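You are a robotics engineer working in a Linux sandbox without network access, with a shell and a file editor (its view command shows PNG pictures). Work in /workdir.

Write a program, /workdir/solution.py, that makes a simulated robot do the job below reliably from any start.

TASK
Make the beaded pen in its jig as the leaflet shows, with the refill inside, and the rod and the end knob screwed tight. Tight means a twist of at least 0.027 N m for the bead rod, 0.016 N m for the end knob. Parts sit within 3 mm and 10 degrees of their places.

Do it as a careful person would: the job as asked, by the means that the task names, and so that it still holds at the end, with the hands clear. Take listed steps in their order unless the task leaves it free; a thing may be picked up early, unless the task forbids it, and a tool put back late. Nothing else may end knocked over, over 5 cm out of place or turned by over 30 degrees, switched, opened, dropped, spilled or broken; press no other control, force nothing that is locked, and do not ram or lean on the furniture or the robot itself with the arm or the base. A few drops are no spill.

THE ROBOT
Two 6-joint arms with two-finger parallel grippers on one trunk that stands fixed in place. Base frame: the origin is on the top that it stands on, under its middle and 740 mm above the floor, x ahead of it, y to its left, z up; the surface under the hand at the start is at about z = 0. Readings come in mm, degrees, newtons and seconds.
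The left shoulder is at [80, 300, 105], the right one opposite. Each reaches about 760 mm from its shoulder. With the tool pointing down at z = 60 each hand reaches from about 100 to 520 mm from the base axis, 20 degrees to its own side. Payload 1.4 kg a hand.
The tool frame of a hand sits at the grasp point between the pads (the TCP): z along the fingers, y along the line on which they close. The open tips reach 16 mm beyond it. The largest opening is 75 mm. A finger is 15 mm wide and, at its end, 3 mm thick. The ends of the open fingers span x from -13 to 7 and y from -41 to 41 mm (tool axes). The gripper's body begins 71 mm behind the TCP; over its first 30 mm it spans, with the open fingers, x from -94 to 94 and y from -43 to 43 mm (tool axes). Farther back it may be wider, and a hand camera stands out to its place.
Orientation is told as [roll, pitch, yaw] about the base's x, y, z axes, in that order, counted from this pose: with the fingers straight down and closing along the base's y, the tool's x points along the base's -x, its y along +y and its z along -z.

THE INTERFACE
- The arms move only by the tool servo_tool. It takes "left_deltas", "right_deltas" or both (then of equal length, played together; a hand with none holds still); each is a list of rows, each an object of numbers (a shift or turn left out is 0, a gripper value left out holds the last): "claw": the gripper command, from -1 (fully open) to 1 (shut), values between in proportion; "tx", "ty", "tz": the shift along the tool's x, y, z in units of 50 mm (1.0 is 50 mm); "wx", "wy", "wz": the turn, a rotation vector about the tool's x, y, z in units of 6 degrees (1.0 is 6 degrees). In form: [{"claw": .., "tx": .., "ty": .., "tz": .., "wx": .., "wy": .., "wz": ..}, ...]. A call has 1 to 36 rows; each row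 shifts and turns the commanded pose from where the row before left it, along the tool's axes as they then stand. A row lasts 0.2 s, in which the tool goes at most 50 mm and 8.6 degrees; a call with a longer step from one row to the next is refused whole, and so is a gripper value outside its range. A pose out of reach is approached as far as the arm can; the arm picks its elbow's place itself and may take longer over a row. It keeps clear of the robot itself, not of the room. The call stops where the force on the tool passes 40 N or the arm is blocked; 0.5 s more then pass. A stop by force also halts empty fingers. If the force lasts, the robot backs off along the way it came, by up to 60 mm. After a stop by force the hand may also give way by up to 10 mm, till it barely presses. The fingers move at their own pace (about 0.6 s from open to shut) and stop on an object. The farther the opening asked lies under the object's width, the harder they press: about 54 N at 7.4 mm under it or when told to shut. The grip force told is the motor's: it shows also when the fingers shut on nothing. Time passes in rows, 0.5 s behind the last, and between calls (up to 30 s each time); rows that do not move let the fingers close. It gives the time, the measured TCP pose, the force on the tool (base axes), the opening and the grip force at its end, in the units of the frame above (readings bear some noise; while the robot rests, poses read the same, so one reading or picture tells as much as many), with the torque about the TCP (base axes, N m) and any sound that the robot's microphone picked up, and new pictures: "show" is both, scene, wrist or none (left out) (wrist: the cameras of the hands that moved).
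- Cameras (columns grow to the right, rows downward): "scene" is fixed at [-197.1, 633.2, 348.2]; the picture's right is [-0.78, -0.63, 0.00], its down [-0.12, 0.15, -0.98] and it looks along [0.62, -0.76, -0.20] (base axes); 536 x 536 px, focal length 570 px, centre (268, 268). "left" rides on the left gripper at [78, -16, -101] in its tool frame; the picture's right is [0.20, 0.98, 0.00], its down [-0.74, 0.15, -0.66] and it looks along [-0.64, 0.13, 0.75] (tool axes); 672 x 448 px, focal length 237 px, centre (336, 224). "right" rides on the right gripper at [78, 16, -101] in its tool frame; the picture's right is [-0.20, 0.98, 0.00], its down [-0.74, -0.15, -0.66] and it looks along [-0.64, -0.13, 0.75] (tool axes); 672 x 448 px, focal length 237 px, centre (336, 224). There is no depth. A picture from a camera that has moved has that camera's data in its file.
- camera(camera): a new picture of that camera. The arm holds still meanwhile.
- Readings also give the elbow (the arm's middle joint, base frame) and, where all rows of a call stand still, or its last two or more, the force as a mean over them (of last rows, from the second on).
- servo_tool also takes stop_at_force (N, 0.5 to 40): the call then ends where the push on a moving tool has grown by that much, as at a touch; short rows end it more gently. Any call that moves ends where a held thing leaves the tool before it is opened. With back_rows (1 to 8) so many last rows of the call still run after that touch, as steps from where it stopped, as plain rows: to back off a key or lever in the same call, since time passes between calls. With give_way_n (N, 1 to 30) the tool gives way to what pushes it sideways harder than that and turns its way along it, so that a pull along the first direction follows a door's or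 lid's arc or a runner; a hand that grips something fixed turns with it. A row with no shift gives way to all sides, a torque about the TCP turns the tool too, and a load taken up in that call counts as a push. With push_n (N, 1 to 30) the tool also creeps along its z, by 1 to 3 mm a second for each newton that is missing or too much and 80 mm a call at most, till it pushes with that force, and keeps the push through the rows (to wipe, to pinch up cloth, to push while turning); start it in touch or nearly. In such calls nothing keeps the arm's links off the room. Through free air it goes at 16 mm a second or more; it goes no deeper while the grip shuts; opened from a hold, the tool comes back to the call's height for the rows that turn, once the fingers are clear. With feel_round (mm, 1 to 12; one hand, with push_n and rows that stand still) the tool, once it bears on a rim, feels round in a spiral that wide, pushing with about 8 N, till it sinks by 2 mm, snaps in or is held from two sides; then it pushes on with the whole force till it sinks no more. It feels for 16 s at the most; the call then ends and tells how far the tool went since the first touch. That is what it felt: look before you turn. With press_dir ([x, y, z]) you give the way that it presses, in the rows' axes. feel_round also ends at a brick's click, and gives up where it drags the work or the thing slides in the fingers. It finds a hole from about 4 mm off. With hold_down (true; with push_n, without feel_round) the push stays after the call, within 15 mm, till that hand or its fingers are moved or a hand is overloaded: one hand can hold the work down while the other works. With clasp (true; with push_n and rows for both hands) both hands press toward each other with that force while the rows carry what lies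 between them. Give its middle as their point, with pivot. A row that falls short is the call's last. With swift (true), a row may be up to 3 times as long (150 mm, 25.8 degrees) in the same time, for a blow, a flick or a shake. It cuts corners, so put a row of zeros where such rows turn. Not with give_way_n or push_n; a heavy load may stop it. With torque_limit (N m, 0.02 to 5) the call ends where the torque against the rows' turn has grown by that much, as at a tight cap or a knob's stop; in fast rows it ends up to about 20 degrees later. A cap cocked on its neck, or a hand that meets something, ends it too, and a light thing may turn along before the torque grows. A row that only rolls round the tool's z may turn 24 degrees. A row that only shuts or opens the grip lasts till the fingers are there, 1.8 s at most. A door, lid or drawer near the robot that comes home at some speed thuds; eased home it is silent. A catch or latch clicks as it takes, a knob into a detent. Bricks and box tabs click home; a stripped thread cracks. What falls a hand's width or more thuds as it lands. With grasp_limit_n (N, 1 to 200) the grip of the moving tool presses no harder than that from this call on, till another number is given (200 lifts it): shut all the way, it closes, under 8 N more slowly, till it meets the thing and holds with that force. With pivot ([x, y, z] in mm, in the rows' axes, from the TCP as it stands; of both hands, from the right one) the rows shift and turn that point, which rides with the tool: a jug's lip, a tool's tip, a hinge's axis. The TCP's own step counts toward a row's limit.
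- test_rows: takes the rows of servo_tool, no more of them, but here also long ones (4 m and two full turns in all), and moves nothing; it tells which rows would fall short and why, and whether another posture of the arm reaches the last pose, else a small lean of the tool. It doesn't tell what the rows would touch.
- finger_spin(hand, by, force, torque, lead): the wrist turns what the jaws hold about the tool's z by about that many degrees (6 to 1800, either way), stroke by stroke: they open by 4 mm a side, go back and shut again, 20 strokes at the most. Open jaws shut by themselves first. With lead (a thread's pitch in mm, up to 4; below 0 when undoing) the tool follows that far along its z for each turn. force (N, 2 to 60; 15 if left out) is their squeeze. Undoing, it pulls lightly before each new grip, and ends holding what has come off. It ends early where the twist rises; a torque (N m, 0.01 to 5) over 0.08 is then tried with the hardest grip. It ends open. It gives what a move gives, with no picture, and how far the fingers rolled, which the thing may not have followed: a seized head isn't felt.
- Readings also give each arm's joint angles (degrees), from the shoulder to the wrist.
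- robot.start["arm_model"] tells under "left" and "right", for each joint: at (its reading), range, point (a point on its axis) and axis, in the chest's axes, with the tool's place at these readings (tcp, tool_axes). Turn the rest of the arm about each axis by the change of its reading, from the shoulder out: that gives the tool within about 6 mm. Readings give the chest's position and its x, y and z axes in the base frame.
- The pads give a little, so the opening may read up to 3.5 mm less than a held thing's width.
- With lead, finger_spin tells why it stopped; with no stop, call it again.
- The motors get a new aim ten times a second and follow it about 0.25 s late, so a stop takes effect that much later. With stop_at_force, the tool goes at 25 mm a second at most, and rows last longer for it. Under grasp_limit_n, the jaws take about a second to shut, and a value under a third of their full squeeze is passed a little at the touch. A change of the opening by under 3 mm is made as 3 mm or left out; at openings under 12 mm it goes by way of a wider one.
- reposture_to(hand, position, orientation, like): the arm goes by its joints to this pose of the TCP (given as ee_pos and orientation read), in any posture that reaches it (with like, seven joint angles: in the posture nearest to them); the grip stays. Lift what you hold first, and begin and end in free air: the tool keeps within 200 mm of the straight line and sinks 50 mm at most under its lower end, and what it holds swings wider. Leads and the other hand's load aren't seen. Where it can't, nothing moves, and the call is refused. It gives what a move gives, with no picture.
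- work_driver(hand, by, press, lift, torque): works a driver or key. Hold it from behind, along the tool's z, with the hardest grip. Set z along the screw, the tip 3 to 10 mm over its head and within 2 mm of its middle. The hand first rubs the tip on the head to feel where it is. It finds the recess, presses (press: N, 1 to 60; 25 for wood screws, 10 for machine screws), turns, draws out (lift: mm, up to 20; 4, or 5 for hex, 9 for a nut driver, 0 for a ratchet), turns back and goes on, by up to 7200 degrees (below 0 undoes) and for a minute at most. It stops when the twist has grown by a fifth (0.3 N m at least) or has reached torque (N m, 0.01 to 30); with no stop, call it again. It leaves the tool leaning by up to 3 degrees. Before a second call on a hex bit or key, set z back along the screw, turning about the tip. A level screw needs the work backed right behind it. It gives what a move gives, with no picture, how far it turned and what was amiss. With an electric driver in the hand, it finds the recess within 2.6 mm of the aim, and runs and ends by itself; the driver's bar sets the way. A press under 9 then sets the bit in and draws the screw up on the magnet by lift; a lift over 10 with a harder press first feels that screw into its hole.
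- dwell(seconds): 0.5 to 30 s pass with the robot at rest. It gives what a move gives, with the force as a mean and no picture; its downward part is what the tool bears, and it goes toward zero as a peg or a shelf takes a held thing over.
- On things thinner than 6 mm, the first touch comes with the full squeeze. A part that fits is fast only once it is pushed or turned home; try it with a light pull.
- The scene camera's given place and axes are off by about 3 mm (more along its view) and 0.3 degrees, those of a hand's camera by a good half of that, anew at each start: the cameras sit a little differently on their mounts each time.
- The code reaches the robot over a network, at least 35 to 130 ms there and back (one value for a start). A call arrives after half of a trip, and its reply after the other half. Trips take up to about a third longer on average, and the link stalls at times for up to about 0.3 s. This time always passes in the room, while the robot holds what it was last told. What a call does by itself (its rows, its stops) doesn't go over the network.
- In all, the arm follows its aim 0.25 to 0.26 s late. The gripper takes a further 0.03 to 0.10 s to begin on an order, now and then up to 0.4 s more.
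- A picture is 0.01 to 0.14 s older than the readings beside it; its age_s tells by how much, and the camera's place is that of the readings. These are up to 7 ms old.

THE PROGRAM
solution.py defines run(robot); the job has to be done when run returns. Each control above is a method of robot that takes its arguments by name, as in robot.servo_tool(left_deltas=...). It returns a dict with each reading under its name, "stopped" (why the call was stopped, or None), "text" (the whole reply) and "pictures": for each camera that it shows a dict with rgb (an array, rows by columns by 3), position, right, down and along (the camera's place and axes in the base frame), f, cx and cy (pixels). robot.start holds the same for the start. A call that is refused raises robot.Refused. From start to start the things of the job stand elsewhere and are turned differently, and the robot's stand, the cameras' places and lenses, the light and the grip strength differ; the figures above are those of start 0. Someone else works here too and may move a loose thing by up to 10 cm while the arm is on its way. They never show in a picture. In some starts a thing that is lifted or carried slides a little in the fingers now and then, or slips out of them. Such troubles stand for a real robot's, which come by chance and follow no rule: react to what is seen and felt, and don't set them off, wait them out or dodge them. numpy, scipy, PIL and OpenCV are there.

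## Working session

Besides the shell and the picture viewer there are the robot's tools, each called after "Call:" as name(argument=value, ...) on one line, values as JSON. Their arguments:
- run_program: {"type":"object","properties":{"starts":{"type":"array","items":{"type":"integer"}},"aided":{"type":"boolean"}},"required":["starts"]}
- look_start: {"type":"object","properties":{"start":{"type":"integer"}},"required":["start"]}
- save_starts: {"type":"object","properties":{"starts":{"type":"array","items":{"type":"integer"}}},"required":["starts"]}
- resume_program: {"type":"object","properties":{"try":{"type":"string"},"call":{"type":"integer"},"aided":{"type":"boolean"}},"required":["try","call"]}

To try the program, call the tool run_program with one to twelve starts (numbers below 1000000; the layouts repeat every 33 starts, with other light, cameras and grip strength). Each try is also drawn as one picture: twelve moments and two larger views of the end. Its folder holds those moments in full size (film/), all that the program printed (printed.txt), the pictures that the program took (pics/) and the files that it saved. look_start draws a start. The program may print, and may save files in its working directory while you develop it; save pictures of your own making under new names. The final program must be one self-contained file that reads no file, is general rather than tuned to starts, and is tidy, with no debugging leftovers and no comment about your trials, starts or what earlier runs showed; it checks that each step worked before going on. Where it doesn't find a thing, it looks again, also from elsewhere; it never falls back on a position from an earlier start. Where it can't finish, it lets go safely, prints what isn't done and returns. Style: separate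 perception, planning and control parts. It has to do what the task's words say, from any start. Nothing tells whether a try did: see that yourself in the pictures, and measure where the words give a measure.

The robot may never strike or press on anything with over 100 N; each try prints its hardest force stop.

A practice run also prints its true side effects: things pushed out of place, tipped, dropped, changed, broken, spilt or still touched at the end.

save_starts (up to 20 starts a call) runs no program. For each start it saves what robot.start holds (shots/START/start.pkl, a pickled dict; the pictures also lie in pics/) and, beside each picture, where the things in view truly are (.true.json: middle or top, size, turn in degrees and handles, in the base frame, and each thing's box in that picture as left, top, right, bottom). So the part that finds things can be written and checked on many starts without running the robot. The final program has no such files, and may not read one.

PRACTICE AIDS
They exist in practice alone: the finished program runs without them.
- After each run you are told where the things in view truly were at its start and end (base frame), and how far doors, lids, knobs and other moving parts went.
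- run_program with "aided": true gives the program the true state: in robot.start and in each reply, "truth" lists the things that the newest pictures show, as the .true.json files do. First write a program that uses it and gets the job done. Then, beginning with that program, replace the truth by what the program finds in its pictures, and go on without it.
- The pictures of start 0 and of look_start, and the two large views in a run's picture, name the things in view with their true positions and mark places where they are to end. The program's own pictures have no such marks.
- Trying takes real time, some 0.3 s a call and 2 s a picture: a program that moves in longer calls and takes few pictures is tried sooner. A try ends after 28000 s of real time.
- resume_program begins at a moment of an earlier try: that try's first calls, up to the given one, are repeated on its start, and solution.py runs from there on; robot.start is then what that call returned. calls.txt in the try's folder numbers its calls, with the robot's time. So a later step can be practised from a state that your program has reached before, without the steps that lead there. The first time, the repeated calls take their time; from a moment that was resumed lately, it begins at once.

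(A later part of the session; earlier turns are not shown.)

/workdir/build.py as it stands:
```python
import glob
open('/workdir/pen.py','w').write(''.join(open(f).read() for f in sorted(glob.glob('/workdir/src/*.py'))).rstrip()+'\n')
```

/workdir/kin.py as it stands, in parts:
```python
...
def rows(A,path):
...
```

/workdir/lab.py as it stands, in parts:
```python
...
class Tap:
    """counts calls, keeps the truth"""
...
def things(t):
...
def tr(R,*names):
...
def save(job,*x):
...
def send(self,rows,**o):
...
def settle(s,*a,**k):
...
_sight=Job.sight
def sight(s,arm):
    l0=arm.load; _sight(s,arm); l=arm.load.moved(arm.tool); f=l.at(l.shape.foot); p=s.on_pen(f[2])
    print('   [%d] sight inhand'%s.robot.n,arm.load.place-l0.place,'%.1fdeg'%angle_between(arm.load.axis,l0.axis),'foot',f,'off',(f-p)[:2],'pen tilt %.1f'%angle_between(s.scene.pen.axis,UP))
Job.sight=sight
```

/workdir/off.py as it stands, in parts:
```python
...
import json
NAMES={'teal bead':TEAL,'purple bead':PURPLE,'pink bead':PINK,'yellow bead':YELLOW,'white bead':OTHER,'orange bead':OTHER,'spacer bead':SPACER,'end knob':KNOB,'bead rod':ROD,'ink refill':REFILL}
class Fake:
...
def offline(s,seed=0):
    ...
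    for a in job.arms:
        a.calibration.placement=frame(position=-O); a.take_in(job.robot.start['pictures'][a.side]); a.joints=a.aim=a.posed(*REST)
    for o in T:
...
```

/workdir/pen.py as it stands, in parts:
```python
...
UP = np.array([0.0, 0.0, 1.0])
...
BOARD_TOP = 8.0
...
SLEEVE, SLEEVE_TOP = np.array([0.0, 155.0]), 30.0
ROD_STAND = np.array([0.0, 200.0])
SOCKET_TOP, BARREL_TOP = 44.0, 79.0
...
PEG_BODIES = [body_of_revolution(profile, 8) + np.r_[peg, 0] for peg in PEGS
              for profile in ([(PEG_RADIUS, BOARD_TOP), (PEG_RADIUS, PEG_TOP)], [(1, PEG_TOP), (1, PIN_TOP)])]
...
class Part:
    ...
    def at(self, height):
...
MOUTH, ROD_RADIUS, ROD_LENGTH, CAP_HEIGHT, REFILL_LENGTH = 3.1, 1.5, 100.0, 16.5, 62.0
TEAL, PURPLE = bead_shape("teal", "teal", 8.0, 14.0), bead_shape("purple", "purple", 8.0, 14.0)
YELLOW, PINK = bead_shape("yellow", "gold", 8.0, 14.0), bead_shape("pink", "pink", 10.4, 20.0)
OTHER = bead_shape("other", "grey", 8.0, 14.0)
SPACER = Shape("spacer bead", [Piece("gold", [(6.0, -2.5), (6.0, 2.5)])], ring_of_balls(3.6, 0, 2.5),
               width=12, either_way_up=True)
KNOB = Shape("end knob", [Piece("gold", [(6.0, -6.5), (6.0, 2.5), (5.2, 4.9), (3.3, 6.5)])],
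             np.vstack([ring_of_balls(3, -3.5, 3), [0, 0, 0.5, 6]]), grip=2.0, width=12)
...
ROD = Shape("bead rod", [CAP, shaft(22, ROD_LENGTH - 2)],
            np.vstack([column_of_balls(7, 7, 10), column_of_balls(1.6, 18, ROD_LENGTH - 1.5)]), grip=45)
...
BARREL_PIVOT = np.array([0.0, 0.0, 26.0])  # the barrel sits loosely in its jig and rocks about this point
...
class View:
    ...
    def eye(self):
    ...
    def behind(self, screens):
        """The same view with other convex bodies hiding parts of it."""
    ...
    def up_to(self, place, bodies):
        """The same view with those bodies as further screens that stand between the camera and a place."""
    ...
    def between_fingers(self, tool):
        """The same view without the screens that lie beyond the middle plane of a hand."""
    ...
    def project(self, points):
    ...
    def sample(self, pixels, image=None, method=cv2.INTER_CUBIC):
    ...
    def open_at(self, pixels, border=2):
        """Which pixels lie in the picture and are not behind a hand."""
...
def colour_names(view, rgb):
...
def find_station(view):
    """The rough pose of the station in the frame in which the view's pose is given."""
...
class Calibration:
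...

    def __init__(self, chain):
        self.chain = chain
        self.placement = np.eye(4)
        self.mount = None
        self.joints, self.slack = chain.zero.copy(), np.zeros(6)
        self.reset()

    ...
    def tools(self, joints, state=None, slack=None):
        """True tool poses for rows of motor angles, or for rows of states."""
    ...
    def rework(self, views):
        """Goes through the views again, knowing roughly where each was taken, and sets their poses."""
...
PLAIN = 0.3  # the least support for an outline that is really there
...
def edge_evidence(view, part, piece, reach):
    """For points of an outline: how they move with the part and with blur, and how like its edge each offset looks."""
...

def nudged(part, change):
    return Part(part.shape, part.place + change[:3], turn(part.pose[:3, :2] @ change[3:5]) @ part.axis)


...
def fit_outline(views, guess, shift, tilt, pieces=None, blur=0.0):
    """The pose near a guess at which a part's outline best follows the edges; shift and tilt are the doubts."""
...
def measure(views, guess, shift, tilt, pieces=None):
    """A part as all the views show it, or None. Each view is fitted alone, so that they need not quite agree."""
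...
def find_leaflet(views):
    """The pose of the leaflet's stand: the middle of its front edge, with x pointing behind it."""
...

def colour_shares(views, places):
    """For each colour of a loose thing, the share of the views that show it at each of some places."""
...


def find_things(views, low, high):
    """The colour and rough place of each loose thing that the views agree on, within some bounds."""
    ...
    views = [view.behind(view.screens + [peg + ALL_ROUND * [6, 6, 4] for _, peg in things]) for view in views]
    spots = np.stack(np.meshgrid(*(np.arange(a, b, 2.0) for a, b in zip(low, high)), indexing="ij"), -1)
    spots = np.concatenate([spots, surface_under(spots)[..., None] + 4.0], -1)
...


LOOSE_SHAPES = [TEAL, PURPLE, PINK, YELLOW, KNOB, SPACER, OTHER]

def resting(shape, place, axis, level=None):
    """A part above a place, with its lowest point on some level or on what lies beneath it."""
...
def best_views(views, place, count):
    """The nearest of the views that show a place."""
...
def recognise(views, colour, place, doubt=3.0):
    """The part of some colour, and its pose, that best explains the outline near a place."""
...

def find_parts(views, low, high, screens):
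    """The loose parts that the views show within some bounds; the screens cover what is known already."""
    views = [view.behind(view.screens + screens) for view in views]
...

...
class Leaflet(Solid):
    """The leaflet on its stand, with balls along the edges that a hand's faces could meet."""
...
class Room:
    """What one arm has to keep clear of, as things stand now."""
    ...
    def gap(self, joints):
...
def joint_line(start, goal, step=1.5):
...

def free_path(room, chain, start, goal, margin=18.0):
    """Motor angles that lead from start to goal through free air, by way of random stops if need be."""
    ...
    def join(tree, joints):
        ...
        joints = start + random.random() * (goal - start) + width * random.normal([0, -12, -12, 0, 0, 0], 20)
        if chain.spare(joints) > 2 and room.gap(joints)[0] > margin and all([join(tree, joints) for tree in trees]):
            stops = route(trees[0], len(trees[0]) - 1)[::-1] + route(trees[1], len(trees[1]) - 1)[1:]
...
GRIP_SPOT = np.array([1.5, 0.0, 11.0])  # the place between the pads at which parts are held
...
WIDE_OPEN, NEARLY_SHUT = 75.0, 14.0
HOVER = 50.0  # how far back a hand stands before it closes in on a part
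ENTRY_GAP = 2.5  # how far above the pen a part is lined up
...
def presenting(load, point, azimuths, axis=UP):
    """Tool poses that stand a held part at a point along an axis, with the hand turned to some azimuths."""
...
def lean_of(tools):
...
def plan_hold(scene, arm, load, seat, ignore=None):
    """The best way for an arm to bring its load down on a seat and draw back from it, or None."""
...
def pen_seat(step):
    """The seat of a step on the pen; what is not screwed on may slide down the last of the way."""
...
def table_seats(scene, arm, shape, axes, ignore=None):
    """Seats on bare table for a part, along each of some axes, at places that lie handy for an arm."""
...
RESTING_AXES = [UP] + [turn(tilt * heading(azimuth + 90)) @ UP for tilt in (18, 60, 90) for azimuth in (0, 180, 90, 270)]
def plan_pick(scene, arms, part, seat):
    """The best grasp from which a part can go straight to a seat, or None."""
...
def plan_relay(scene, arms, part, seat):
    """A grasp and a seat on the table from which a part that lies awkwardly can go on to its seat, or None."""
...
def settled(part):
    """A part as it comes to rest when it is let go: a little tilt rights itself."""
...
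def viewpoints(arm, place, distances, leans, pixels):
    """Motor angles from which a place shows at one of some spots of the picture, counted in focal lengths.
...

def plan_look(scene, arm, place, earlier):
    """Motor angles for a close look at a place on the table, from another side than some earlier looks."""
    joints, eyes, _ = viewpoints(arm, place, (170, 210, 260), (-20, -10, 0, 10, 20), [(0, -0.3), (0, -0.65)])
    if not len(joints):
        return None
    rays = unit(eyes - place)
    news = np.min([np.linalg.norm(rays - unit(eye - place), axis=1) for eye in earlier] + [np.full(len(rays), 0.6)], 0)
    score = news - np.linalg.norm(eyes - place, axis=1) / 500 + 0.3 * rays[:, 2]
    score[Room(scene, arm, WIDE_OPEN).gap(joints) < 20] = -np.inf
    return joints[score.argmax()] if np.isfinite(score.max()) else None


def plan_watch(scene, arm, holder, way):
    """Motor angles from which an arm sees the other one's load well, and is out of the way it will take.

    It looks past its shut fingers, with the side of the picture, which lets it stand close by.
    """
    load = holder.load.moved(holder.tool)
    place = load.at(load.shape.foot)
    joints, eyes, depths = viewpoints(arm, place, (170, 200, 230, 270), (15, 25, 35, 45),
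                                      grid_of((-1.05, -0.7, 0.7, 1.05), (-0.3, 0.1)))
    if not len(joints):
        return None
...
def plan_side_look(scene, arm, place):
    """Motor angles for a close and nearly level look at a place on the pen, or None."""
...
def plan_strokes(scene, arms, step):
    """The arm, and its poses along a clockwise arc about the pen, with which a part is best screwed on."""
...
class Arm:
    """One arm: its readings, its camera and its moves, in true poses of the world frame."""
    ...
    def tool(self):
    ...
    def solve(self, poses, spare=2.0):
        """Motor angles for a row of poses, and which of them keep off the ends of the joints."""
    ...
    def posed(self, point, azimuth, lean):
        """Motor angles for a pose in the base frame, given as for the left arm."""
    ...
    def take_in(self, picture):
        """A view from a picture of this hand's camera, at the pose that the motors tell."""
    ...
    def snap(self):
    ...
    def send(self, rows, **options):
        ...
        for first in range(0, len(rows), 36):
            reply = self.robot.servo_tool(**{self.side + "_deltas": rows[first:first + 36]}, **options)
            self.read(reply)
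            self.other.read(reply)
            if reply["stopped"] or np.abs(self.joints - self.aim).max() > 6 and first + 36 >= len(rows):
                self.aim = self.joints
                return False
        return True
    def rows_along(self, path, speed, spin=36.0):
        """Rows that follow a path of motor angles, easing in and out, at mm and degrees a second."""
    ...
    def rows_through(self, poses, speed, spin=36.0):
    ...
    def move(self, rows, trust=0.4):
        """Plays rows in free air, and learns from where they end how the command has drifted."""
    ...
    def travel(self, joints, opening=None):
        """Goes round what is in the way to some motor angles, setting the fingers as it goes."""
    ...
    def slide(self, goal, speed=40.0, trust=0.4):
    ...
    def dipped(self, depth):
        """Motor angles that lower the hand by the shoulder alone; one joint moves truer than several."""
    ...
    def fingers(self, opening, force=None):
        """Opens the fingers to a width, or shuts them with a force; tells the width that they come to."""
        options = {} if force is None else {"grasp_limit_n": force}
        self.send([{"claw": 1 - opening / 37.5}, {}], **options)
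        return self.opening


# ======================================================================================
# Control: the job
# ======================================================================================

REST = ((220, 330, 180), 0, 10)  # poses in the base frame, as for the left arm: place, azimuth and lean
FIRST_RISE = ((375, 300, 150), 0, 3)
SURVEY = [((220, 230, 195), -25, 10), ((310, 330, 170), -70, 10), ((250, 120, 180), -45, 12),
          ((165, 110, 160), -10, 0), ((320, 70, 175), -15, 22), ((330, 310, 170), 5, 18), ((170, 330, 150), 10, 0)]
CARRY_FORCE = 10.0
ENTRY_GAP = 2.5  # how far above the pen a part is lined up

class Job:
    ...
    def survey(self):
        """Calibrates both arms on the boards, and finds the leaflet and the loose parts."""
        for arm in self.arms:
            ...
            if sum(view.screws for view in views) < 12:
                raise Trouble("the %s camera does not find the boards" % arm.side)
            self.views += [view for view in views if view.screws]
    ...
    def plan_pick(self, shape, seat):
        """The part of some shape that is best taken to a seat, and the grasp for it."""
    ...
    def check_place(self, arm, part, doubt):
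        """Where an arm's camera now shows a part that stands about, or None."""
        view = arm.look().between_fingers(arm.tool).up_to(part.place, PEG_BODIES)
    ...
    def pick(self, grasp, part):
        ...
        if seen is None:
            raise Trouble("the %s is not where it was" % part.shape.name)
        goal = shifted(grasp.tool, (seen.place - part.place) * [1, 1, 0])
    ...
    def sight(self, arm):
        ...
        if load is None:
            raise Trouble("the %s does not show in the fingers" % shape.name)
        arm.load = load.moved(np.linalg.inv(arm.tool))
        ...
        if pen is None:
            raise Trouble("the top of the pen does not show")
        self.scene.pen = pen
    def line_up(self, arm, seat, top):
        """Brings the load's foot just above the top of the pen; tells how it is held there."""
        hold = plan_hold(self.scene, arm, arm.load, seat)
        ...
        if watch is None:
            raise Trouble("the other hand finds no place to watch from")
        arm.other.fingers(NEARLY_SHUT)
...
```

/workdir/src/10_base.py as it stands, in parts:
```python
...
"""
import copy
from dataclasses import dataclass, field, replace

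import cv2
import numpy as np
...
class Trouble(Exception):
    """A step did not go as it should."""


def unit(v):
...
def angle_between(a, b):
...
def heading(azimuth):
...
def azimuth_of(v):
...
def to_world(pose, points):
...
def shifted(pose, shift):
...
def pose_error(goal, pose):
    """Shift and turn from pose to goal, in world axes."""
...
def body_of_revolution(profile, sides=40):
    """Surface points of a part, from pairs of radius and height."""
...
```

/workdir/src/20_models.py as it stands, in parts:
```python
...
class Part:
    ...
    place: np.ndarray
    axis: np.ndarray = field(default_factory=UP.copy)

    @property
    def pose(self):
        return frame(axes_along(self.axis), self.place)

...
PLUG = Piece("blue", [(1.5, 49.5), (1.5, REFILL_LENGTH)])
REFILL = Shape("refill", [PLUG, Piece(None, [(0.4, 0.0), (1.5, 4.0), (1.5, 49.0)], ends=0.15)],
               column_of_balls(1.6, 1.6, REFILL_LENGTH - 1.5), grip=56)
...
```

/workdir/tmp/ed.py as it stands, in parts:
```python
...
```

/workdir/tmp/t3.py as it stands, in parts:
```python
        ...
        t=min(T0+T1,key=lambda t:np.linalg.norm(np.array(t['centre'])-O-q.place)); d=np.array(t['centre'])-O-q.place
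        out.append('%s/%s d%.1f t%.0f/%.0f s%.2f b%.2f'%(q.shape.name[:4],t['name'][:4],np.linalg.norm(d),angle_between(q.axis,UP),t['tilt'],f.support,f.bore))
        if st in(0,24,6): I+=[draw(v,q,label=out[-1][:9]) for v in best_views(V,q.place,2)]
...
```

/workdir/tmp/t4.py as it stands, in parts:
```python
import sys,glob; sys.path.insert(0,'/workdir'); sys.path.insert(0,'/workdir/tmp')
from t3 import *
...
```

```bash
cd /workdir && cat > src/70_job.py <<'E'
# ======================================================================================
# Control: the job
# ======================================================================================

REST = ((220, 330, 180), 0, 10)  # poses in the base frame, as for the left arm: place, azimuth and lean
FIRST_RISE = ((375, 300, 150), 0, 3)
SURVEY = [((220, 230, 195), -25, 10), ((310, 330, 170), -70, 10), ((250, 120, 180), -45, 12),
          ((165, 110, 160), -10, 0), ((320, 70, 175), -15, 22), ((330, 310, 170), 5, 18), ((170, 330, 150), 10, 0)]
CARRY_FORCE = 10.0
ENTRY_DEPTH = 5.5  # how far a part goes on before it is checked
TRIES = 7


class Bench:
    """Finds the station and the loose parts with the hands' cameras, and keeps the scene up to date."""

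    def __init__(self, robot):
        self.robot, self.scene = robot, Scene(pen=pen_with([]))
        self.arms = [Arm(robot, side, self.scene) for side in ("left", "right")]
        self.arms[0].other, self.arms[1].other = self.arms[::-1]

    def rest(self, arm):
        joints = arm.posed(*REST)
        if np.abs(arm.joints - joints).max() > 3:
            arm.travel(joints)

    def survey(self):
        """Calibrates both arms on the boards, and finds the leaflet and the loose parts."""
        for arm in self.arms:
            arm.take_in(self.robot.start["pictures"][arm.side])
            arm.move(sum((arm.rows_along(joint_line(arm.aim, arm.posed(*pose)), 120)
                          for pose in (FIRST_RISE, SURVEY[0])), []))
        views = [view for arm in self.arms for view in self.calibrate(arm)]
        self.scene.leaflet = Leaflet(find_leaflet(views))
        self.scene.parts = [Part(ROD, np.r_[ROD_STAND, BOARD_TOP]), Part(REFILL, np.r_[SLEEVE, BOARD_TOP])]
        self.note(find_parts(self.screened(views), *self.bounds()))

    def calibrate(self, arm):
        views = []
        for pose in SURVEY:
            arm.move(arm.rows_along(joint_line(arm.aim, arm.posed(*pose)), 190))
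            if not any(view.screws for view in views):
                arm.calibration.placement = np.eye(4)
                arm.calibration.placement = np.linalg.inv(find_station(arm.snap()))
            views.append(arm.look())
        arm.move(arm.rows_along(joint_line(arm.aim, arm.posed(*REST)), 190))
        arm.calibration.rework(views)
        if sum(view.screws for view in views) < 12:
            raise Trouble("the %s camera does not find the boards" % arm.side)
        return [view for view in views if view.screws]

    def bounds(self):
        left, right = (arm.foot[:2] for arm in self.arms)
        return right + [0, -180], left + [540, 180]

    def screened(self, views):
        """The views with those things hidden that could be mistaken for loose parts."""
        screens = [self.scene.leaflet.corners, body_of_revolution([(8, 40), (8, BARREL_TOP + 3)], 8)]
        screens += [body_of_revolution([(70, 0), (60, 110)], 12) + arm.foot * [1, 1, 0] for arm in self.arms]
        screens += self.scene.pen.bodies() + [part.bodies()[0] for part in self.scene.parts if part.shape is ROD]
        return [view.behind(view.screens + screens) for view in views]

    def note(self, parts):
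        """Takes newly measured parts into the scene, in place of what was known there."""
        self.scene.parts = [old for old in self.scene.parts
                            if all(np.linalg.norm(old.place - new.place) > 9 for new in parts)] + parts

    def known(self, shape):
        return [part for part in self.scene.parts if part.shape is shape]

    def looks_at(self, place, count):
        """Close views of a place on the table from several sides."""
        views = []
        for _ in range(count):
            plans = [(plan_look(self.scene, arm, place, [view.eye for view in views]), arm) for arm in self.arms]
            (score, joints), arm = max(plans, key=lambda plan: plan[0][0])
            if joints is not None:
                self.rest(arm.other)
                arm.travel(joints, NEARLY_SHUT)
                views.append(arm.look())
        return views

    def looks_round(self):
        """Views of the whole table."""
        views = []
        for arm in self.arms:
            self.rest(arm.other)
            for joints in (plan_overview(self.scene, arm, *pose) for pose in SURVEY):
                if joints is not None:
                    arm.travel(joints, NEARLY_SHUT)
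                    views.append(arm.look())
        return views

    def spot(self, shape, views, low, high):
        """Takes in what some views show within bounds; tells whether a part of a shape is known then."""
        if shape in (ROD, REFILL):
            self.note(find_stick(self.screened(views), shape, low, high))
        else:
            self.note(find_parts(self.screened(views), low, high))
        return bool(self.known(shape))

    def search(self, shape, place):
        """Looks for a part round the place where it was last, then everywhere, and then closely, patch by patch."""
        if place is not None and self.spot(shape, self.looks_at(place, 4), place[:2] - 120, place[:2] + 120):
            return
        if self.spot(shape, self.looks_round(), *self.bounds()):
            return
        for patch in grid_of([-90, 70], [-300, -100, 100, 300], [0]):
            if self.spot(shape, self.looks_at(patch, 3), patch[:2] - 120, patch[:2] + 120):
                return
        raise Failure("the %s is nowhere to be seen" % shape.name)

    def examine(self, part):
        """Measures afresh, from close by, what lies where a part is thought to be."""
        middle = part.at(part.shape.pieces[0].points[:, 2].mean())
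        views = self.looks_at(middle, 3)
        self.scene.parts.remove(part)
        self.spot(part.shape, views, middle[:2] - 30, middle[:2] + 30)
        for seen in self.scene.parts:
            seen.examined |= np.linalg.norm(seen.at(seen.shape.pieces[0].points[:, 2].mean()) - middle) < 30


class Job(Bench):
    """Carries out the steps of the leaflet."""

    def __init__(self, robot):
        super().__init__(robot)
        self.done = []
        self.last_seen = None  # where the part in hand or in view was last

    # ---- taking and putting down

    def fetch(self, step):
        """The arm that holds the part of a step, so that it can go on the pen."""
        seat = pen_seat(step)
        for arm in self.arms:
            if arm.load and plan_hold(self.scene, arm, arm.load, seat):
                return arm
            if arm.load:
                self.put_down(arm)
        for _ in range(TRIES):
            if not self.known(step.shape):
                self.search(step.shape, self.last_seen)
            plans = [(plan_pick(self.scene, self.arms, part, seat), part) for part in self.known(step.shape)]
            grasp, part = max(plans, key=lambda plan: plan[0].score if plan[0] else -np.inf)
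            self.last_seen = part.place
            if not part.examined and (grasp is None or part.axis[2] < 0.99):
                self.examine(part)
            elif grasp:
                return self.pick(grasp, part)
            else:
                self.relay(step.shape, seat)
        raise Trouble("the %s does not come to lie so that it can be taken" % step.shape.name)

    def relay(self, shape, seat):
        """Puts a part that lies awkwardly down in a better way."""
        for part in self.known(shape):
            plan = plan_relay(self.scene, self.arms, part, seat)
            if plan:
                return self.put_down(self.pick(plan[0], part), [plan[1]])
        raise Failure("no hand can get at the %s where it lies" % shape.name)

    def place_of(self, arm, part, doubt):
        """Where an arm's camera now shows a part that stands about, or None."""
        view = arm.look().between_fingers(arm.tool).up_to(part.place, PEG_BODIES)
        return measure([view], part, [doubt, doubt, 0.2], 0)

    def pick(self, grasp, part):
        """Looks at a part from close by, takes it and lifts it; tells the arm that holds it."""
        arm, back = grasp.arm, -grasp.tool[:3, 2]
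        self.rest(arm.other)
        arm.travel(arm.solve(shifted(grasp.tool, HOVER * back))[0][0], max(grasp.opening, 30))
        seen = self.place_of(arm, part, 2.5)
        if seen is None:
            self.scene.parts.remove(part)
            raise Trouble("the %s is not where it was" % part.shape.name)
        goal = shifted(grasp.tool, (seen.place - part.place) * [1, 1, 0])
        part.place = seen.place
        arm.fingers(grasp.opening)
        arm.slide(shifted(goal, 8 * back), 60)
        arm.slide(goal)
        seen = self.place_of(arm, part, 1.5) or part
        point = to_world(goal, GRIP_SPOT) + (seen.place - part.place) * [1, 1, 0]
        part.place = seen.place
        arm.settle(point, GRIP_SPOT, [0.8, 0.8, 0.9])
        arm.fingers(0, CARRY_FORCE)
        if not arm.grips(part.shape):
            arm.fingers(grasp.opening)
            arm.withdraw()
            self.examine(part)
            raise Trouble("the fingers did not shut on the %s" % part.shape.name)
        load = (self.place_of(arm, part, 1.5) or part).moved(np.linalg.inv(arm.tool))
        arm.load = Part(part.shape, load.place, load.axis * np.sign(load.axis @ grasp.load.axis))
        self.scene.parts.remove(part)
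        arm.slide(shifted(arm.tool, 40 * UP), 50)
        return arm

    def put_down(self, arm, seats=()):
        """Sets an arm's load down on the table, upright if it can."""
        shape = arm.load.shape
        self.rest(arm.other)
        for seat in chain(seats, table_seats(self.scene, arm, shape, RESTING_AXES)):
            hold = plan_hold(self.scene, arm, arm.load, seat)
            if hold:
                break
        else:
            raise Failure("the %s cannot be put down" % shape.name)
        arm.travel(arm.solve(presenting(arm.load, seat.entry, hold.azimuth, seat.axis))[0][0])
        arm.look()
        arm.slide(presenting(arm.load, seat.end + (hold.short - 0.5) * UP, hold.azimuth, seat.axis), 25)
        part = settled(Part(shape, seat.end, seat.axis))
        self.scene.parts.append(part)
        self.last_seen = part.place
        arm.let_go()
        return part

    # ---- putting a part on the pen

    def on_pen(self, height):
        return self.scene.pen.at(height - BARREL_PIVOT[2]) * [1, 1, 0] + height * UP

    def sight(self, arm):
        """Measures the load and the pen with both cameras; tells whether the pen showed."""
        views = [arm.look(), arm.other.look()]
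        between, tilt = [view.between_fingers(arm.tool) for view in views], 0 if arm.load.shape.is_ball else 2.5
        load = measure(between, arm.load.moved(arm.tool), 1.5, tilt) or measure(between, arm.load.moved(arm.tool), 4, tilt)
        if load is None:
            raise Trouble("the %s does not show in the fingers" % arm.load.shape.name)
        arm.load, self.last_seen = load.moved(np.linalg.inv(arm.tool)), load.place * [1, 1, 0]
        pen = measure([view.behind(view.screens + load.bodies()) for view in views],
                      pen_with(self.done, self.scene.pen.axis), [0.8, 0.8, 0.5], 1.5)
        self.scene.pen = pen or self.scene.pen
        return pen is not None

    def line_up(self, arm, step):
        """Brings the load's foot just above the top of the pen; tells how it is held there."""
        seat, foot = pen_seat(step), step.shape.foot
        hold = plan_hold(self.scene, arm, arm.load, seat)
        self.rest(arm.other)
        arm.travel(arm.solve(presenting(arm.load, self.on_pen(step.top + 12 - foot), hold.azimuth))[0][0])
        watch = plan_watch(self.scene, arm.other, arm, seat.end - seat.entry + hold.short * UP)
        if watch is None:
            raise Trouble("the other hand finds no place to watch from")
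        arm.other.travel(watch, NEARLY_SHUT)
        for attempt in range(6):
            if not self.sight(arm):
                raise Trouble("the top of the pen does not show")
            spot = arm.load.at(foot)
            lowered = arm.calibration.tools(arm.dipped(ENTRY_GAP))[0]
            drift = (to_world(lowered, spot) - to_world(arm.calibration.tools(arm.aim)[0], spot)) * [1, 1, 0]
            goal = presenting(arm.load, self.on_pen(step.top) + (ENTRY_GAP - foot) * UP - drift, hold.azimuth)
            miss = to_world(goal, spot) - to_world(arm.tool, spot)
            if np.linalg.norm(miss / [0.7, 0.7, 1.5]) < 1 + 0.2 * attempt:
                return hold
            if (np.abs(pose_error(goal, arm.tool)) > [6, 6, 4, 5, 5, 8]).any():
                arm.slide(goal)
            arm.settle(to_world(goal, spot), spot, [0.5, 0.5, 1.2])
        raise Trouble("the %s does not come into line with the pen" % step.shape.name)

    def lower(self, arm, hold, height, speed):
        arm.slide(presenting(arm.load, self.on_pen(height), hold.azimuth), speed, 0)

    def enter(self, arm, step, hold):
        """Lowers a part that is lined up a little way onto the pen, and makes sure that it went on."""
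        lined_up = arm.tool
        arm.move(arm.rows_along(arm.dipped(ENTRY_GAP + ENTRY_DEPTH), 15), 0)
        self.sight(arm)
        foot = arm.load.moved(arm.tool).at(step.shape.foot)
        if foot[2] > step.top - 2.5 or np.linalg.norm(foot - self.on_pen(foot[2])) > 2.5:
            arm.slide(shifted(lined_up, 5 * UP), 20)
            raise Trouble("the %s did not go on" % step.shape.name)

    def bring(self, step):
        """Takes the part of a step to the pen and lets it go there."""
        arm = self.fetch(step)
        hold = self.line_up(arm, step)
        self.enter(arm, step, hold)
        self.lower(arm, hold, pen_seat(step).end[2] + hold.short - bool(step.thread), 35)
        arm.let_go()

    def height_on_pen(self, step, views):
        """The height at which some views show the part of a step on the pen, or None."""
        guess = Part(step.shape, self.on_pen(step.loose_height), self.scene.pen.axis)
        piece = PLUG_END if step.shape is REFILL else step.shape.pieces[0]
        seen = measure(views, guess, [1.5, 1.5, 1.5], 0, [piece])
        return seen and seen.place[2]

    def side_look(self, step):
        place = self.on_pen(step.loose_height + step.shape.pieces[0].points[:, 2].max())
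        arm = min(self.arms, key=lambda arm: np.linalg.norm(arm.tool[:3, 3] - place))
        self.rest(arm.other)
        joints = plan_side_look(self.scene, arm, place)
        if joints is not None:
            arm.travel(joints, NEARLY_SHUT)
        return arm.look()

    def is_on(self, step):
        """Whether the part of a step sits on the pen, if only loosely."""
        for look in (lambda: [arm.look() for arm in self.arms], lambda: [self.side_look(step)]):
            height = self.height_on_pen(step, look())
            if height and step.height - 2 < height < step.loose_height + 2:
                return True
        return False

    # ---- screwing

    def stroke(self, arm, step, arc, force):
        """Grips a part on the pen, turns it along an arc, lets go and turns back."""
        arm.fingers(0, force)
        if not arm.grips(step.shape):
            raise Trouble("the fingers did not shut on the %s" % step.shape.name)
        arm.send(arm.rows_through(shifted(arc, np.outer(np.linspace(0.5, 2, len(arc)), -UP)), 100))
        arm.fingers(step.shape.width + 9)
        arm.move(arm.rows_through(arc[::-1], 100), 0.2)

    def screw(self, step):
        """Turns a part that sits on the pen till it is down, and tightens it."""
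        arm, arc = plan_strokes(self.scene, self.arms, step)
        self.rest(arm.other)
        arm.travel(arm.solve(shifted(arc[0], -HOVER * arc[0, :3, 2]))[0][0], step.shape.width + 20)
        arm.look()
        arm.slide(arc[0])
        arm.look()
        sweep = np.linalg.norm(pose_error(arc[0], arc[-1])[3:])
        for force in [step.thread.running] * int(np.ceil(step.thread.turn / sweep)) + [step.thread.tightening] * 2:
            self.stroke(arm, step, arc, force)
        arm.withdraw()
        height = self.height_on_pen(step, [self.side_look(step)])
        if height is None or height > step.height + step.thread.travel / 2:
            raise Trouble("the %s has not gone down on its thread" % step.shape.name)

    # ---- the whole

    def recover(self):
        """Brings the hands clear after some trouble, and takes note of a part that has left the fingers."""
        for arm in self.arms:
            if arm.load and not arm.grips(arm.load.shape):
                self.last_seen, arm.load = arm.load.moved(arm.tool).place * [1, 1, 0], None
                self.robot.dwell(seconds=2)
            if arm.load:
                foot = arm.load.moved(arm.tool).at(arm.load.shape.foot)
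                clear = self.scene.pen.balls()[:, 2].max() + 12 if np.linalg.norm(foot[:2]) < 20 else 45
                if foot[2] < clear:
                    arm.slide(shifted(arm.tool, (clear - foot[2]) * UP), 30)
            elif Room(self.scene, arm, arm.opening, alone=True).gap(arm.joints)[0] < 8:
                arm.fingers(max(arm.opening, 8) + 4)
                arm.withdraw()

    def persist(self, action, step):
        for attempt in range(TRIES):
            try:
                if attempt:
                    self.recover()
                return action(step, attempt)
            except Trouble as trouble:
                print("Trying again, as %s." % trouble)
        raise Failure("the %s does not go on" % step.shape.name)

    def put_on(self, step, attempt):
        holder = next((arm for arm in self.arms if arm.load), None)
        if holder and attempt % 3 == 2:
            self.examine(self.put_down(holder))
        elif attempt and not holder and np.linalg.norm(self.last_seen) < 20 and self.is_on(step):
            return
        self.bring(step)
        if not self.is_on(step):
            raise Trouble("the %s does not show on the pen" % step.shape.name)

    def carry_out(self):
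        self.survey()
        for step in leaflet_steps():
            self.last_seen = None
            self.persist(self.put_on, step)
            self.scene.pen = pen_with(self.done + [step], self.scene.pen.axis)
            if step.thread:
                self.persist(lambda step, _: self.screw(step), step)
            self.done.append(step)

    def clear_away(self):
        """Puts down what is still held, and takes both hands away."""
        self.recover()
        for arm in self.arms:
            if arm.load:
                self.put_down(arm)
        for arm in self.arms:
            self.rest(arm)


def run(robot):
    job = Job(robot)
    for action in (job.carry_out, job.clear_away):
        try:
            action()
        except (Trouble, Failure) as reason:
            print("Stopped, as %s." % reason)
    left = [step.shape.name for step in leaflet_steps()[len(job.done):]]
    print("Not done: %s." % ", ".join(left) if left else "The pen is complete.")
E
python3 - <<'E'
import sys; sys.path.insert(0,'/workdir/tmp')
from ed import *
sub('10','import copy\nfrom dataclasses import dataclass, field, replace\n','import copy\nfrom dataclasses import dataclass, field, replace\nfrom itertools import chain\n')
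sub('10','''    """A step did not go as it should."""
''','''    """A step did not go as it should, and may be tried again."""


class Failure(Exception):
    """The job cannot go on."""
''')
sub('20','''    axis: np.ndarray = field(default_factory=UP.copy)

    @property
    def pose''','''    axis: np.ndarray = field(default_factory=UP.copy)
    examined: bool = False

    @property
    def pose''')
sub('20','''REFILL = Shape(''','''PLUG_END = Piece("blue", [(1.5, REFILL_LENGTH - 5.5), (1.5, REFILL_LENGTH)])
REFILL = Shape(''')
sub('50','def free_path(room, chain, start','def free_path(room, kinematics, start')
sub('50','if chain.spare(joints)','if kinematics.spare(joints)')
sub('30','''    def __init__(self, chain):
        self.chain = chain
''','''    def __init__(self, kinematics):
        self.chain = kinematics
''')
sub('30','chain.zero.copy(), np.zeros(6)','kinematics.zero.copy(), np.zeros(6)')
# perception
cut('40','def colour_shares(','def find_things(','''def colour_shares(views, places, names=("gold", "teal", "purple", "pink", "grey")):
    """For each of some colours, the share of the views that show it at each of some places."""
    votes, seen = 0, 0
    for view in views:
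        pixels = view.project(places)
        weight = view.open_at(pixels) * np.minimum(250 / np.linalg.norm(places - view.eye, axis=-1), 1.3) ** 3
        colours = colour_names(view, view.sample(pixels, cv2.GaussianBlur(view.rgb, (0, 0), 0.7)))
        votes, seen = votes + weight * (colours == np.array(names)[:, None, None]), seen + weight
    return zip(names, votes / (seen + 0.1))


def spots_within(low, high, step, rise):
    """A grid of places a little above the table and the boards."""
    spots = np.stack(np.meshgrid(*(np.arange(a, b, step) for a, b in zip(low, high)), indexing="ij"), -1)
    return np.concatenate([spots, surface_under(spots)[..., None] + rise], -1)


def peaks(spots, shares, least, apart):
    """The places at which the shares rise above some value, the highest first."""
    places, shares = [], shares.copy()
    while shares.max() > least and len(places) < 15:
        distances = np.linalg.norm(spots - spots.reshape(-1, 3)[shares.argmax()], axis=-1)
        places.append(np.average(spots[distances < 7], 0, shares[distances < 7] ** 3))
        shares[distances < apart] = 0
    return places


''')
cut('40','    spots = np.stack(np.meshgrid(*(np.arange(a, b, 2.0)','LOOSE_SHAPES','''    spots = spots_within(low, high, 2.0, 4.0)
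    for name, shares in colour_shares(views, spots):
        places = peaks(spots, cv2.GaussianBlur(shares, (0, 0), 1.5), 0.8 if name == "grey" else 0.4,
                       17 if name == "pink" else 11)
        things += [(name, place) for place in places]
    return things


''')
cut('40','\ndef find_parts(',None,'''def find_parts(views, low, high):
    """The loose beads, spacers and knobs that the views show within some bounds."""
    fits = [recognise(views, colour, place) for colour, place in find_things(views, low, high)] if views else []
    parts = []
    for fit in sorted((fit for fit in fits if fit and fit.support > PLAIN), key=lambda fit: -fit.support):
        if all(np.linalg.norm(fit.part.place - part.place) > 8 for part in parts):
            parts.append(fit.part)
    return parts


def find_stick(views, shape, low, high):
    """The rod or the refill, as a list of one or none: it lies or stands where the colour of its head shows."""
    if not views:
        return []
    radius, middle = shape.pieces[0].profile[0][0], shape.pieces[0].points[:, 2].mean()
    spots = spots_within(low, high, 1.5, radius)
    (_, shares), = colour_shares(views, spots, [shape.colour])
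    heads = peaks(spots, cv2.GaussianBlur(shares, (0, 0), 1.0), 0.15, 12)
    holder = Part(shape, np.r_[ROD_STAND if shape is ROD else SLEEVE, BOARD_TOP])
    fits = [fit_outline(best_views(views, holder.at(middle), 4) or views, holder, [1.0, 1.0, 0.3], 1)]
    for head in heads:
        near = best_views(views, head, 4) or views
        guesses = [Part(shape, head - middle * heading(azimuth), heading(azimuth)) for azimuth in range(0, 360, 4)]
        guesses = sorted(guesses, key=lambda guess: -edge_strength(near, guess))[:6]
        fits += [fit_outline(near, guess, [2.5, 2.5, 1.5], 3) for guess in guesses + [resting(shape, head, UP)]]
    best = max(fits, key=lambda fit: fit.support * (fit.points > 100))
    return [best.part] if best.support > PLAIN else []
''')
sub('40','''def nudged(''','''def edge_strength(views, part):
    """How much the edges near a part's outline look like its own."""
    strengths = [edge_evidence(view, part, piece, 5)[1].max(1) for view in views for piece in part.shape.pieces]
    return np.concatenate(strengths + [np.zeros(20)]).mean()


def nudged(''')
cut('55','def plan_look(','def plan_watch(','''def plan_look(scene, arm, place, earlier):
    """A score and motor angles (or None) for a close look at a place on the table, from another side than before."""
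    joints, eyes, _ = viewpoints(arm, place, (170, 210, 260), (-20, -10, 0, 10, 20), [(0, -0.3), (0, -0.65)])
    if not len(joints):
        return -np.inf, None
    rays = unit(eyes - place)
    news = np.min([np.linalg.norm(rays - unit(eye - place), axis=1) for eye in earlier] + [np.full(len(rays), 0.8)], 0)
    score = news - np.linalg.norm(eyes - place, axis=1) / 300 + 0.3 * rays[:, 2]
    score[Room(scene, arm, WIDE_OPEN, alone=True).gap(joints) < 20] = -np.inf
    return score.max(), joints[score.argmax()] if np.isfinite(score.max()) else None


def plan_overview(scene, arm, place, azimuth, lean):
    """Motor angles for a pose of the survey, raised as far as the pen calls for, or None."""
    for rise in (0, 30, 60):
        joints = arm.posed(np.add(place, rise * UP), azimuth, lean + rise / 5)
        if arm.chain.spare(joints) > 2 and Room(scene, arm, WIDE_OPEN).gap(joints)[0] > 20:
            return joints
    return None


''')
sub('60','''            reply = self.robot.servo_tool(**{self.side + "_deltas": rows[first:first + 36]}, **options)
''','''            try:
                reply = self.robot.servo_tool(**{self.side + "_deltas": rows[first:first + 36]}, **options)
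            except self.robot.Refused as refusal:
                self.aim = self.joints
                raise Trouble("a move was refused (%s)" % refusal)
''')
sub('60','''        self.send([{"claw": 1 - opening / 37.5}, {}], **options)
        return self.opening
''','''        self.send([{"claw": 1 - opening / 37.5}, {}], **options)

    def grips(self, shape):
        """Whether the fingers stand as they would on a part of some shape."""
        return max(1.0, shape.width - 3.8) < self.opening < shape.width + 1.2

    def withdraw(self):
        self.slide(shifted(self.tool, -HOVER * self.tool[:3, 2]), 60)

    def let_go(self):
        width, self.load = self.load.shape.width, None
        self.fingers(width + 7)
        self.withdraw()
''')
sub('60','"""Opens the fingers to a width, or shuts them with a force; tells the width that they come to."""','"""Opens the fingers to a width, or shuts them with a force."""')
E
python3 build.py && python3 -c "import pen"
cat >> lab.py <<'E'
def wrap_method(cls,name,after=None,before=None):
    f=getattr(cls,name)
    def g(s,*a,**k):
        if before: before(s,*a,**k)
        r=f(s,*a,**k)
        if after: after(s,r,*a,**k)
        return r
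    setattr(cls,name,g)
def desc(p): return '%s %s%s'%(p.shape.name[:6],p.place.round(1),'' if p.axis[2]>.999 else ' t%.0f/%.0f'%(angle_between(p.axis,UP),azimuth_of(p.axis)))
TN={'teal bead':TEAL,'purple bead':PURPLE,'pink bead':PINK,'yellow bead':YELLOW,'white bead':OTHER,'orange bead':OTHER,'spacer bead':SPACER,'end knob':KNOB}
def compare(job,T):
    R=job.robot
    if R.O is None: return
    out=[]; ps=[p for p in job.scene.parts if p.shape not in(ROD,REFILL)]
    for t in T:
        if t['name'] not in TN: continue
        c=np.array(t['centre'])-R.O; p=min(ps,key=lambda p:np.linalg.norm(p.place-c),default=None)
        if p is None or np.linalg.norm(p.place-c)>6: out.append('MISSED %s %s'%(t['name'],c)); continue
        ps.remove(p); a=angle_between(p.axis,UP); da=min(abs(a-t['tilt']),abs(180-a-t['tilt']) if p.shape.either_way_up else 999)
        if p.shape is not TN[t['name']] or np.linalg.norm(p.place-c)>2.2 or da>8: out.append('OFF %s %s t%d as %s'%(t['name'],c,t['tilt'],desc(p)))
    print('survey',out,'extra',[desc(p) for p in ps])
SEEN={}
def all_truth(s,v):
    for t in things(s.robot.truth):
        if not any(k[0]==t['name'] and np.linalg.norm(np.subtract(k[1],t['centre']))<4 for k in SEEN): SEEN[t['name'],tuple(t['centre'])]=t
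wrap_method(Arm,'look',all_truth)
wrap_method(Bench,'survey',lambda s,r:(compare(s,list(SEEN.values())),save(s)))
wrap_method(Job,'pick',lambda s,a,g,p:print('   grip %.1f %.0fN'%(a.opening,a.reading[a.side+'_grip_force']),a.load.place),lambda s,g,p:print('[%d] PICK'%s.robot.n,desc(p),g.arm.side,'%.1f lean %.0f open %.0f'%(g.score,lean_of(g.tool),g.opening)))
wrap_method(Job,'height_on_pen',lambda s,h,st,v:print('   [%d] height'%s.robot.n,h and round(h-st.height,2)))
wrap_method(Bench,'note',None,lambda s,ps:s.robot.n>36 and print('   [%d] note'%s.robot.n,[desc(p) for p in ps]))
for n in('search','examine','put_down','recover','relay','screw'):
    wrap_method(Job,n,None,lambda s,*a,n=n:print('[%d] %s'%(s.robot.n,n.upper())))
E
python3 - <<'E'
s=open('/workdir/lab.py').read()
s=s.replace("l0=arm.load; _sight(s,arm);","l0=arm.load; r=_sight(s,arm);").replace("'pen tilt %.1f'%angle_between(s.scene.pen.axis,UP))\n","'pen tilt %.1f'%angle_between(s.scene.pen.axis,UP),'' if r else 'NOPEN'); return r\n")
open('/workdir/lab.py','w').write(s)
E
cat > solution.py <<'E'
import sys; sys.path.insert(0,'/workdir')
from lab import *
_screw=Job.screw
def screw(self,step):
    if step.shape is ROD: return _screw(self,step)
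    R=self.robot; save(self)
    arm, arc = plan_strokes(self.scene, self.arms, step)
    self.side_look(step); tr(R,'knob','purple','rod')
    self.rest(arm.other)
    arm.travel(arm.solve(shifted(arc[0], -HOVER * arc[0, :3, 2]))[0][0], step.shape.width + 20)
    arm.look(); arm.slide(arc[0]); arm.look()
    print('sweep',np.linalg.norm(pose_error(arc[0], arc[-1])[3:]),lean_of(arc[0]))
    for f in [3]*20+[4,5,6,8,11,15,20,30,45]:
        arm.fingers(0, f); g=arm.reading[arm.side+'_grip_force']; o=arm.opening
        arm.send(arm.rows_through(shifted(arc, np.outer(np.linspace(0.5, 2, len(arc)), -UP)), 100)); g2=arm.reading[arm.side+'_grip_force']
        arm.fingers(step.shape.width + 9)
        arm.move(arm.rows_through(arc[::-1], 100), 0.2)
        v=arm.look(); t={t['name']:t for t in things(R.truth)}
        print(f,g,g2,o,[t.get(n,{}).get('yaw') for n in('end knob','purple bead','bead rod','pen barrel')],t['end knob']['centre'][2]); self.height_on_pen(step,[v])
    arm.withdraw()
Job.screw=screw
def run(robot):
    pen.run(Tap(robot))
E
```

```text
(no output)
```

Call:
run_program(starts=[3,1], aided=true)

```text
start 3: the program crashed; ended at 615 s after 431 calls; force stops 0; side effects: pen knob is still touched; picture: runs/024_start3/film.png
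truly, at the start (base frame, mm): ink refill middle [289.0, 155.0, 39.0], turned -90.0 degrees; teal bead middle [387.0, -246.0, 7.0], turned 90.0 degrees; pink bead middle [188.0, 22.0, 10.0], turned 12.0 degrees; yellow bead middle [375.0, -306.0, 7.0], turned -126.0 degrees; bead rod middle [290.0, 200.0, 58.0], turned -90.0 degrees; end knob middle [358.0, 138.0, 7.0], turned -141.0 degrees; white bead middle [335.0, -255.0, 24.0], turned -90.0 degrees; orange bead middle [290.0, -210.0, 24.0], turned -90.0 degrees; leaflet middle [551.0, 105.0, 133.0], turned -102.0 degrees; pen barrel middle [290.0, 0.0, 44.0], turned -90.0 degrees
truly, at the end (base frame, mm): teal bead middle [292.0, 0.0, 97.0], turned 137.0 degrees; pink bead middle [293.0, 1.0, 119.0], turned 27.0 degrees; yellow bead middle [293.0, 2.0, 141.0], turned -65.0 degrees; spacer bead middle [293.0, 2.0, 151.0], turned -14.0 degrees; purple bead middle [294.0, 2.0, 160.0], turned -105.0 degrees; bead rod middle [292.0, 1.0, 124.0], turned -119.0 degrees; end knob middle [357.0, 139.0, 43.0], turned -141.0 degrees; leaflet middle [551.0, 105.0, 133.0], turned -102.0 degrees; white bead middle [335.0, -255.0, 24.0], turned -90.0 degrees; orange bead middle [290.0, -210.0, 24.0], turned -90.0 degrees
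.9 lean 25 open 28
   settle x0 [0.43 0.18 0.17]
   grip 14.8 12N [ 1.98  0.01 10.74]
   [370 servo_tool] stopped in row 6 (right hand): the held thing left the tool; the commanded pose is now the measured one stopped in row 6 (right hand): the held thing left the tool; the commanded pose is now the measured one
   [370] right off aim [  6.86 -26.78  42.38 -13.65  10.33  33.59] rows 14 F [-0.9, -0.7, -0.7]
Trying again, as the right arm was stopped on its way.
[370] RECOVER
[371] SEARCH
   [380] note ['purple [-121.3  -73.2    7.6] t79/78']
[380] EXAMINE
   [388] note ['purple [-120.9  -73.2    7.4] t78/71']
[388] PICK purple [-120.9  -73.2    7.4] t78/71 right 7.9 lean 15 open 28
   settle x1 [ 0.55  0.49 -0.26]
   grip 14.1 11N [ 0.56 -0.16 11.05]
   [403] sight inhand [-0.    0.19  0.3 ] 0.0deg foot [  3.46   3.73 185.54] off [-0.45  1.37] pen tilt 1.8 
   settle x3 [-0.53  0.21  0.65]
   [409] sight inhand [-0.06  0.05  0.03] 0.0deg foot [  3.73   1.58 175.87] off [ 0.16 -1.11] pen tilt 1.9 
   settle x1 [-0.22 -0.24  0.31]
   [412] sight inhand [ 0.05 -0.1   0.02] 0.0deg foot [  3.46   2.43 176.13] off [-0.24  0.08] pen tilt 1.9 
   [415] sight inhand [ 0.27  0.19 -0.28] 0.0deg foot [  3.84   3.41 168.7 ] off [-0.02  0.94] pen tilt 2.1 
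   [420] height 0.01
[420] PICK end kn [ 68.3 137.8   6.7] left 8.3 lean 25 open 24
   settle x1 [0.22 0.02 0.17]
   grip 11.0 18N [ 1.73  0.12 12.11]
Traceback (most recent call last):
  File "solution.py", line 23, in run
    pen.run(Tap(robot))
    ~~~~~~~^^^^^^^^^^^^
  File "/workdir/pen.py", line 2059, in run
    action()
    ~~~~~~^^
  File "/workdir/pen.py", line 2039, in carry_out
    self.persist(self.put_on, step)
    ~~~~~~~~~~~~^^^^^^^^^^^^^^^^^^^
  File "/workdir/pen.py", line 2020, in persist
    return action(step, attempt)
  File "/workdir/pen.py", line 2031, in put_on
    self.bring(step)
    ~~~~~~~~~~^^^^^^
  File "/workdir/pen.py", line 1942, in bring
    hold = self.line_up(arm, step)
  File "/workdir/pen.py", line 1906, in line_up
    arm.travel(arm.solve(presenting(arm.load, self.on_pen(step.top + 12 - foot), hold.azimuth))[0][0])
                                                                                 ^^^^^^^^^^^^
AttributeError: 'NoneType' object has no attribute 'azimuth'

start 1: the program ran to its end; ended at 349 s after 199 calls; force stops 0; side effects: none; picture: runs/024_start1/film.png
truly, at the start (base frame, mm): ink refill middle [289.0, 105.0, 39.0], turned -90.0 degrees; teal bead middle [164.0, -331.0, 7.0], turned 73.0 degrees; spacer bead middle [286.0, -228.0, 11.0], turned -99.0 degrees; pink bead middle [429.0, -180.0, 10.0], turned 73.0 degrees; spacer bead middle [299.0, -296.0, 11.0], turned -109.0 degrees; yellow bead middle [163.0, -85.0, 7.0], turned -5.0 degrees; spacer bead middle [254.0, -256.0, 11.0], turned -76.0 degrees; purple bead middle [270.0, 23.0, 7.0], turned -97.0 degrees; bead rod middle [290.0, 150.0, 58.0], turned -90.0 degrees; end knob middle [434.0, -23.0, 7.0], turned 162.0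 degrees; white bead middle [335.0, -305.0, 24.0], turned -90.0 degrees; orange bead middle [290.0, -260.0, 24.0], turned -90.0 degrees; leaflet middle [584.0, -154.0, 133.0], turned -93.0 degrees; pen barrel middle [290.0, -50.0, 44.0], turned -90.0 degrees
truly, at the end (base frame, mm): teal bead middle [164.0, -331.0, 7.0], turned 73.0 degrees; spacer bead middle [286.0, -228.0, 11.0], turned -99.0 degrees; pink bead middle [429.0, -180.0, 10.0], turned 73.0 degrees; spacer bead middle [299.0, -296.0, 11.0], turned -109.0 degrees; yellow bead middle [163.0, -85.0, 7.0], turned -5.0 degrees; spacer bead middle [254.0, -256.0, 11.0], turned -76.0 degrees; purple bead middle [270.0, 23.0, 7.0], turned -97.0 degrees; bead rod middle [290.0, -50.0, 124.0], turned -121.0 degrees; end knob middle [434.0, -23.0, 7.0], turned 162.0 degrees; orange bead middle [290.0, -260.0, 24.0], turned -90.0 degrees; white bead middle [335.0, -305.0, 24.0], turned -90.0 degrees; pen barrel middle [290.0, -50.0, 44.0], turned -95.0 degrees; leaflet middle [584.0, -154.0, 133.0], turned -93.0 degrees
ed as far as the arm can: row 8 (row 8: the arm would meet the robot's body; short by 7.0 mm and 7.0 degrees)
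   [168] right off aim [  2.24   2.27  -3.81   2.17  -4.1  -34.87] rows 16 F [-0.5, 0.1, 0.1]
Trying again, as the right arm was stopped on its way.
[168] RECOVER
[168] EXAMINE
   [173 servo_tool] None right hand out of reach, approached as far as the arm can: row 10 (row 10: the arm would meet the robot's body; short by 8.0 mm and 6.0 degrees)
   [173] right off aim [  3.35   1.17  -4.52   3.62   1.93 -17.2 ] rows 12 F [-1.0, 0.8, -0.8]
Trying again, as the right arm was stopped on its way.
[173] RECOVER
[173] EXAMINE
   [178 servo_tool] None right hand out of reach, approached as far as the arm can: row 8 (row 8: the arm would meet the robot's body; short by 8.0 mm and 7.0 degrees)
   [178] right off aim [  3.85   2.44  -3.7    1.16  -4.76 -35.33] rows 16 F [1.0, -0.7, 0.3]
Trying again, as the right arm was stopped on its way.
[178] RECOVER
[178] EXAMINE
   [183 servo_tool] None right hand out of reach, approached as far as the arm can: row 8 (row 8: the arm would meet the robot's body; short by 6.0 mm and 7.0 degrees)
   [183] right off aim [  3.11   1.89  -3.59   1.31  -3.74 -34.23] rows 16 F [0.8, -0.2, -0.8]
Trying again, as the right arm was stopped on its way.
[183] RECOVER
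[183] EXAMINE
   [188 servo_tool] None right hand out of reach, approached as far as the arm can: row 8 (row 8: the arm would meet the robot's body; short by 7.0 mm and 7.0 degrees)
   [188] right off aim [  2.87   2.26  -3.99   1.85  -3.67 -34.21] rows 16 F [0.1, -0.5, -0.1]
Trying again, as the right arm was stopped on its way.
[188] RECOVER
[188] EXAMINE
   [193 servo_tool] None right hand out of reach, approached as far as the arm can: row 8 (row 8: the arm would meet the robot's body; short by 7.0 mm and 7.0 degrees)
   [193] right off aim [  3.26   2.26  -3.43   1.01  -4.49 -35.31] rows 16 F [-0.8, -1.1, -1.1]
Trying again, as the right arm was stopped on its way.
[193] RECOVER
[193] EXAMINE
   [198 servo_tool] None right hand out of reach, approached as far as the arm can: row 8 (row 8: the arm would meet the robot's body; short by 7.0 mm and 6.0 degrees)
   [198] right off aim [  3.21   1.98  -4.19   1.78  -3.21 -33.27] rows 16 F [0.3, -0.8, -0.7]
Trying again, as the right arm was stopped on its way.
Stopped, as the teal bead does not go on.
[198] RECOVER
Not done: teal bead, spacer bead, pink bead, spacer bead, yellow bead, spacer bead, purple bead, end knob.
```

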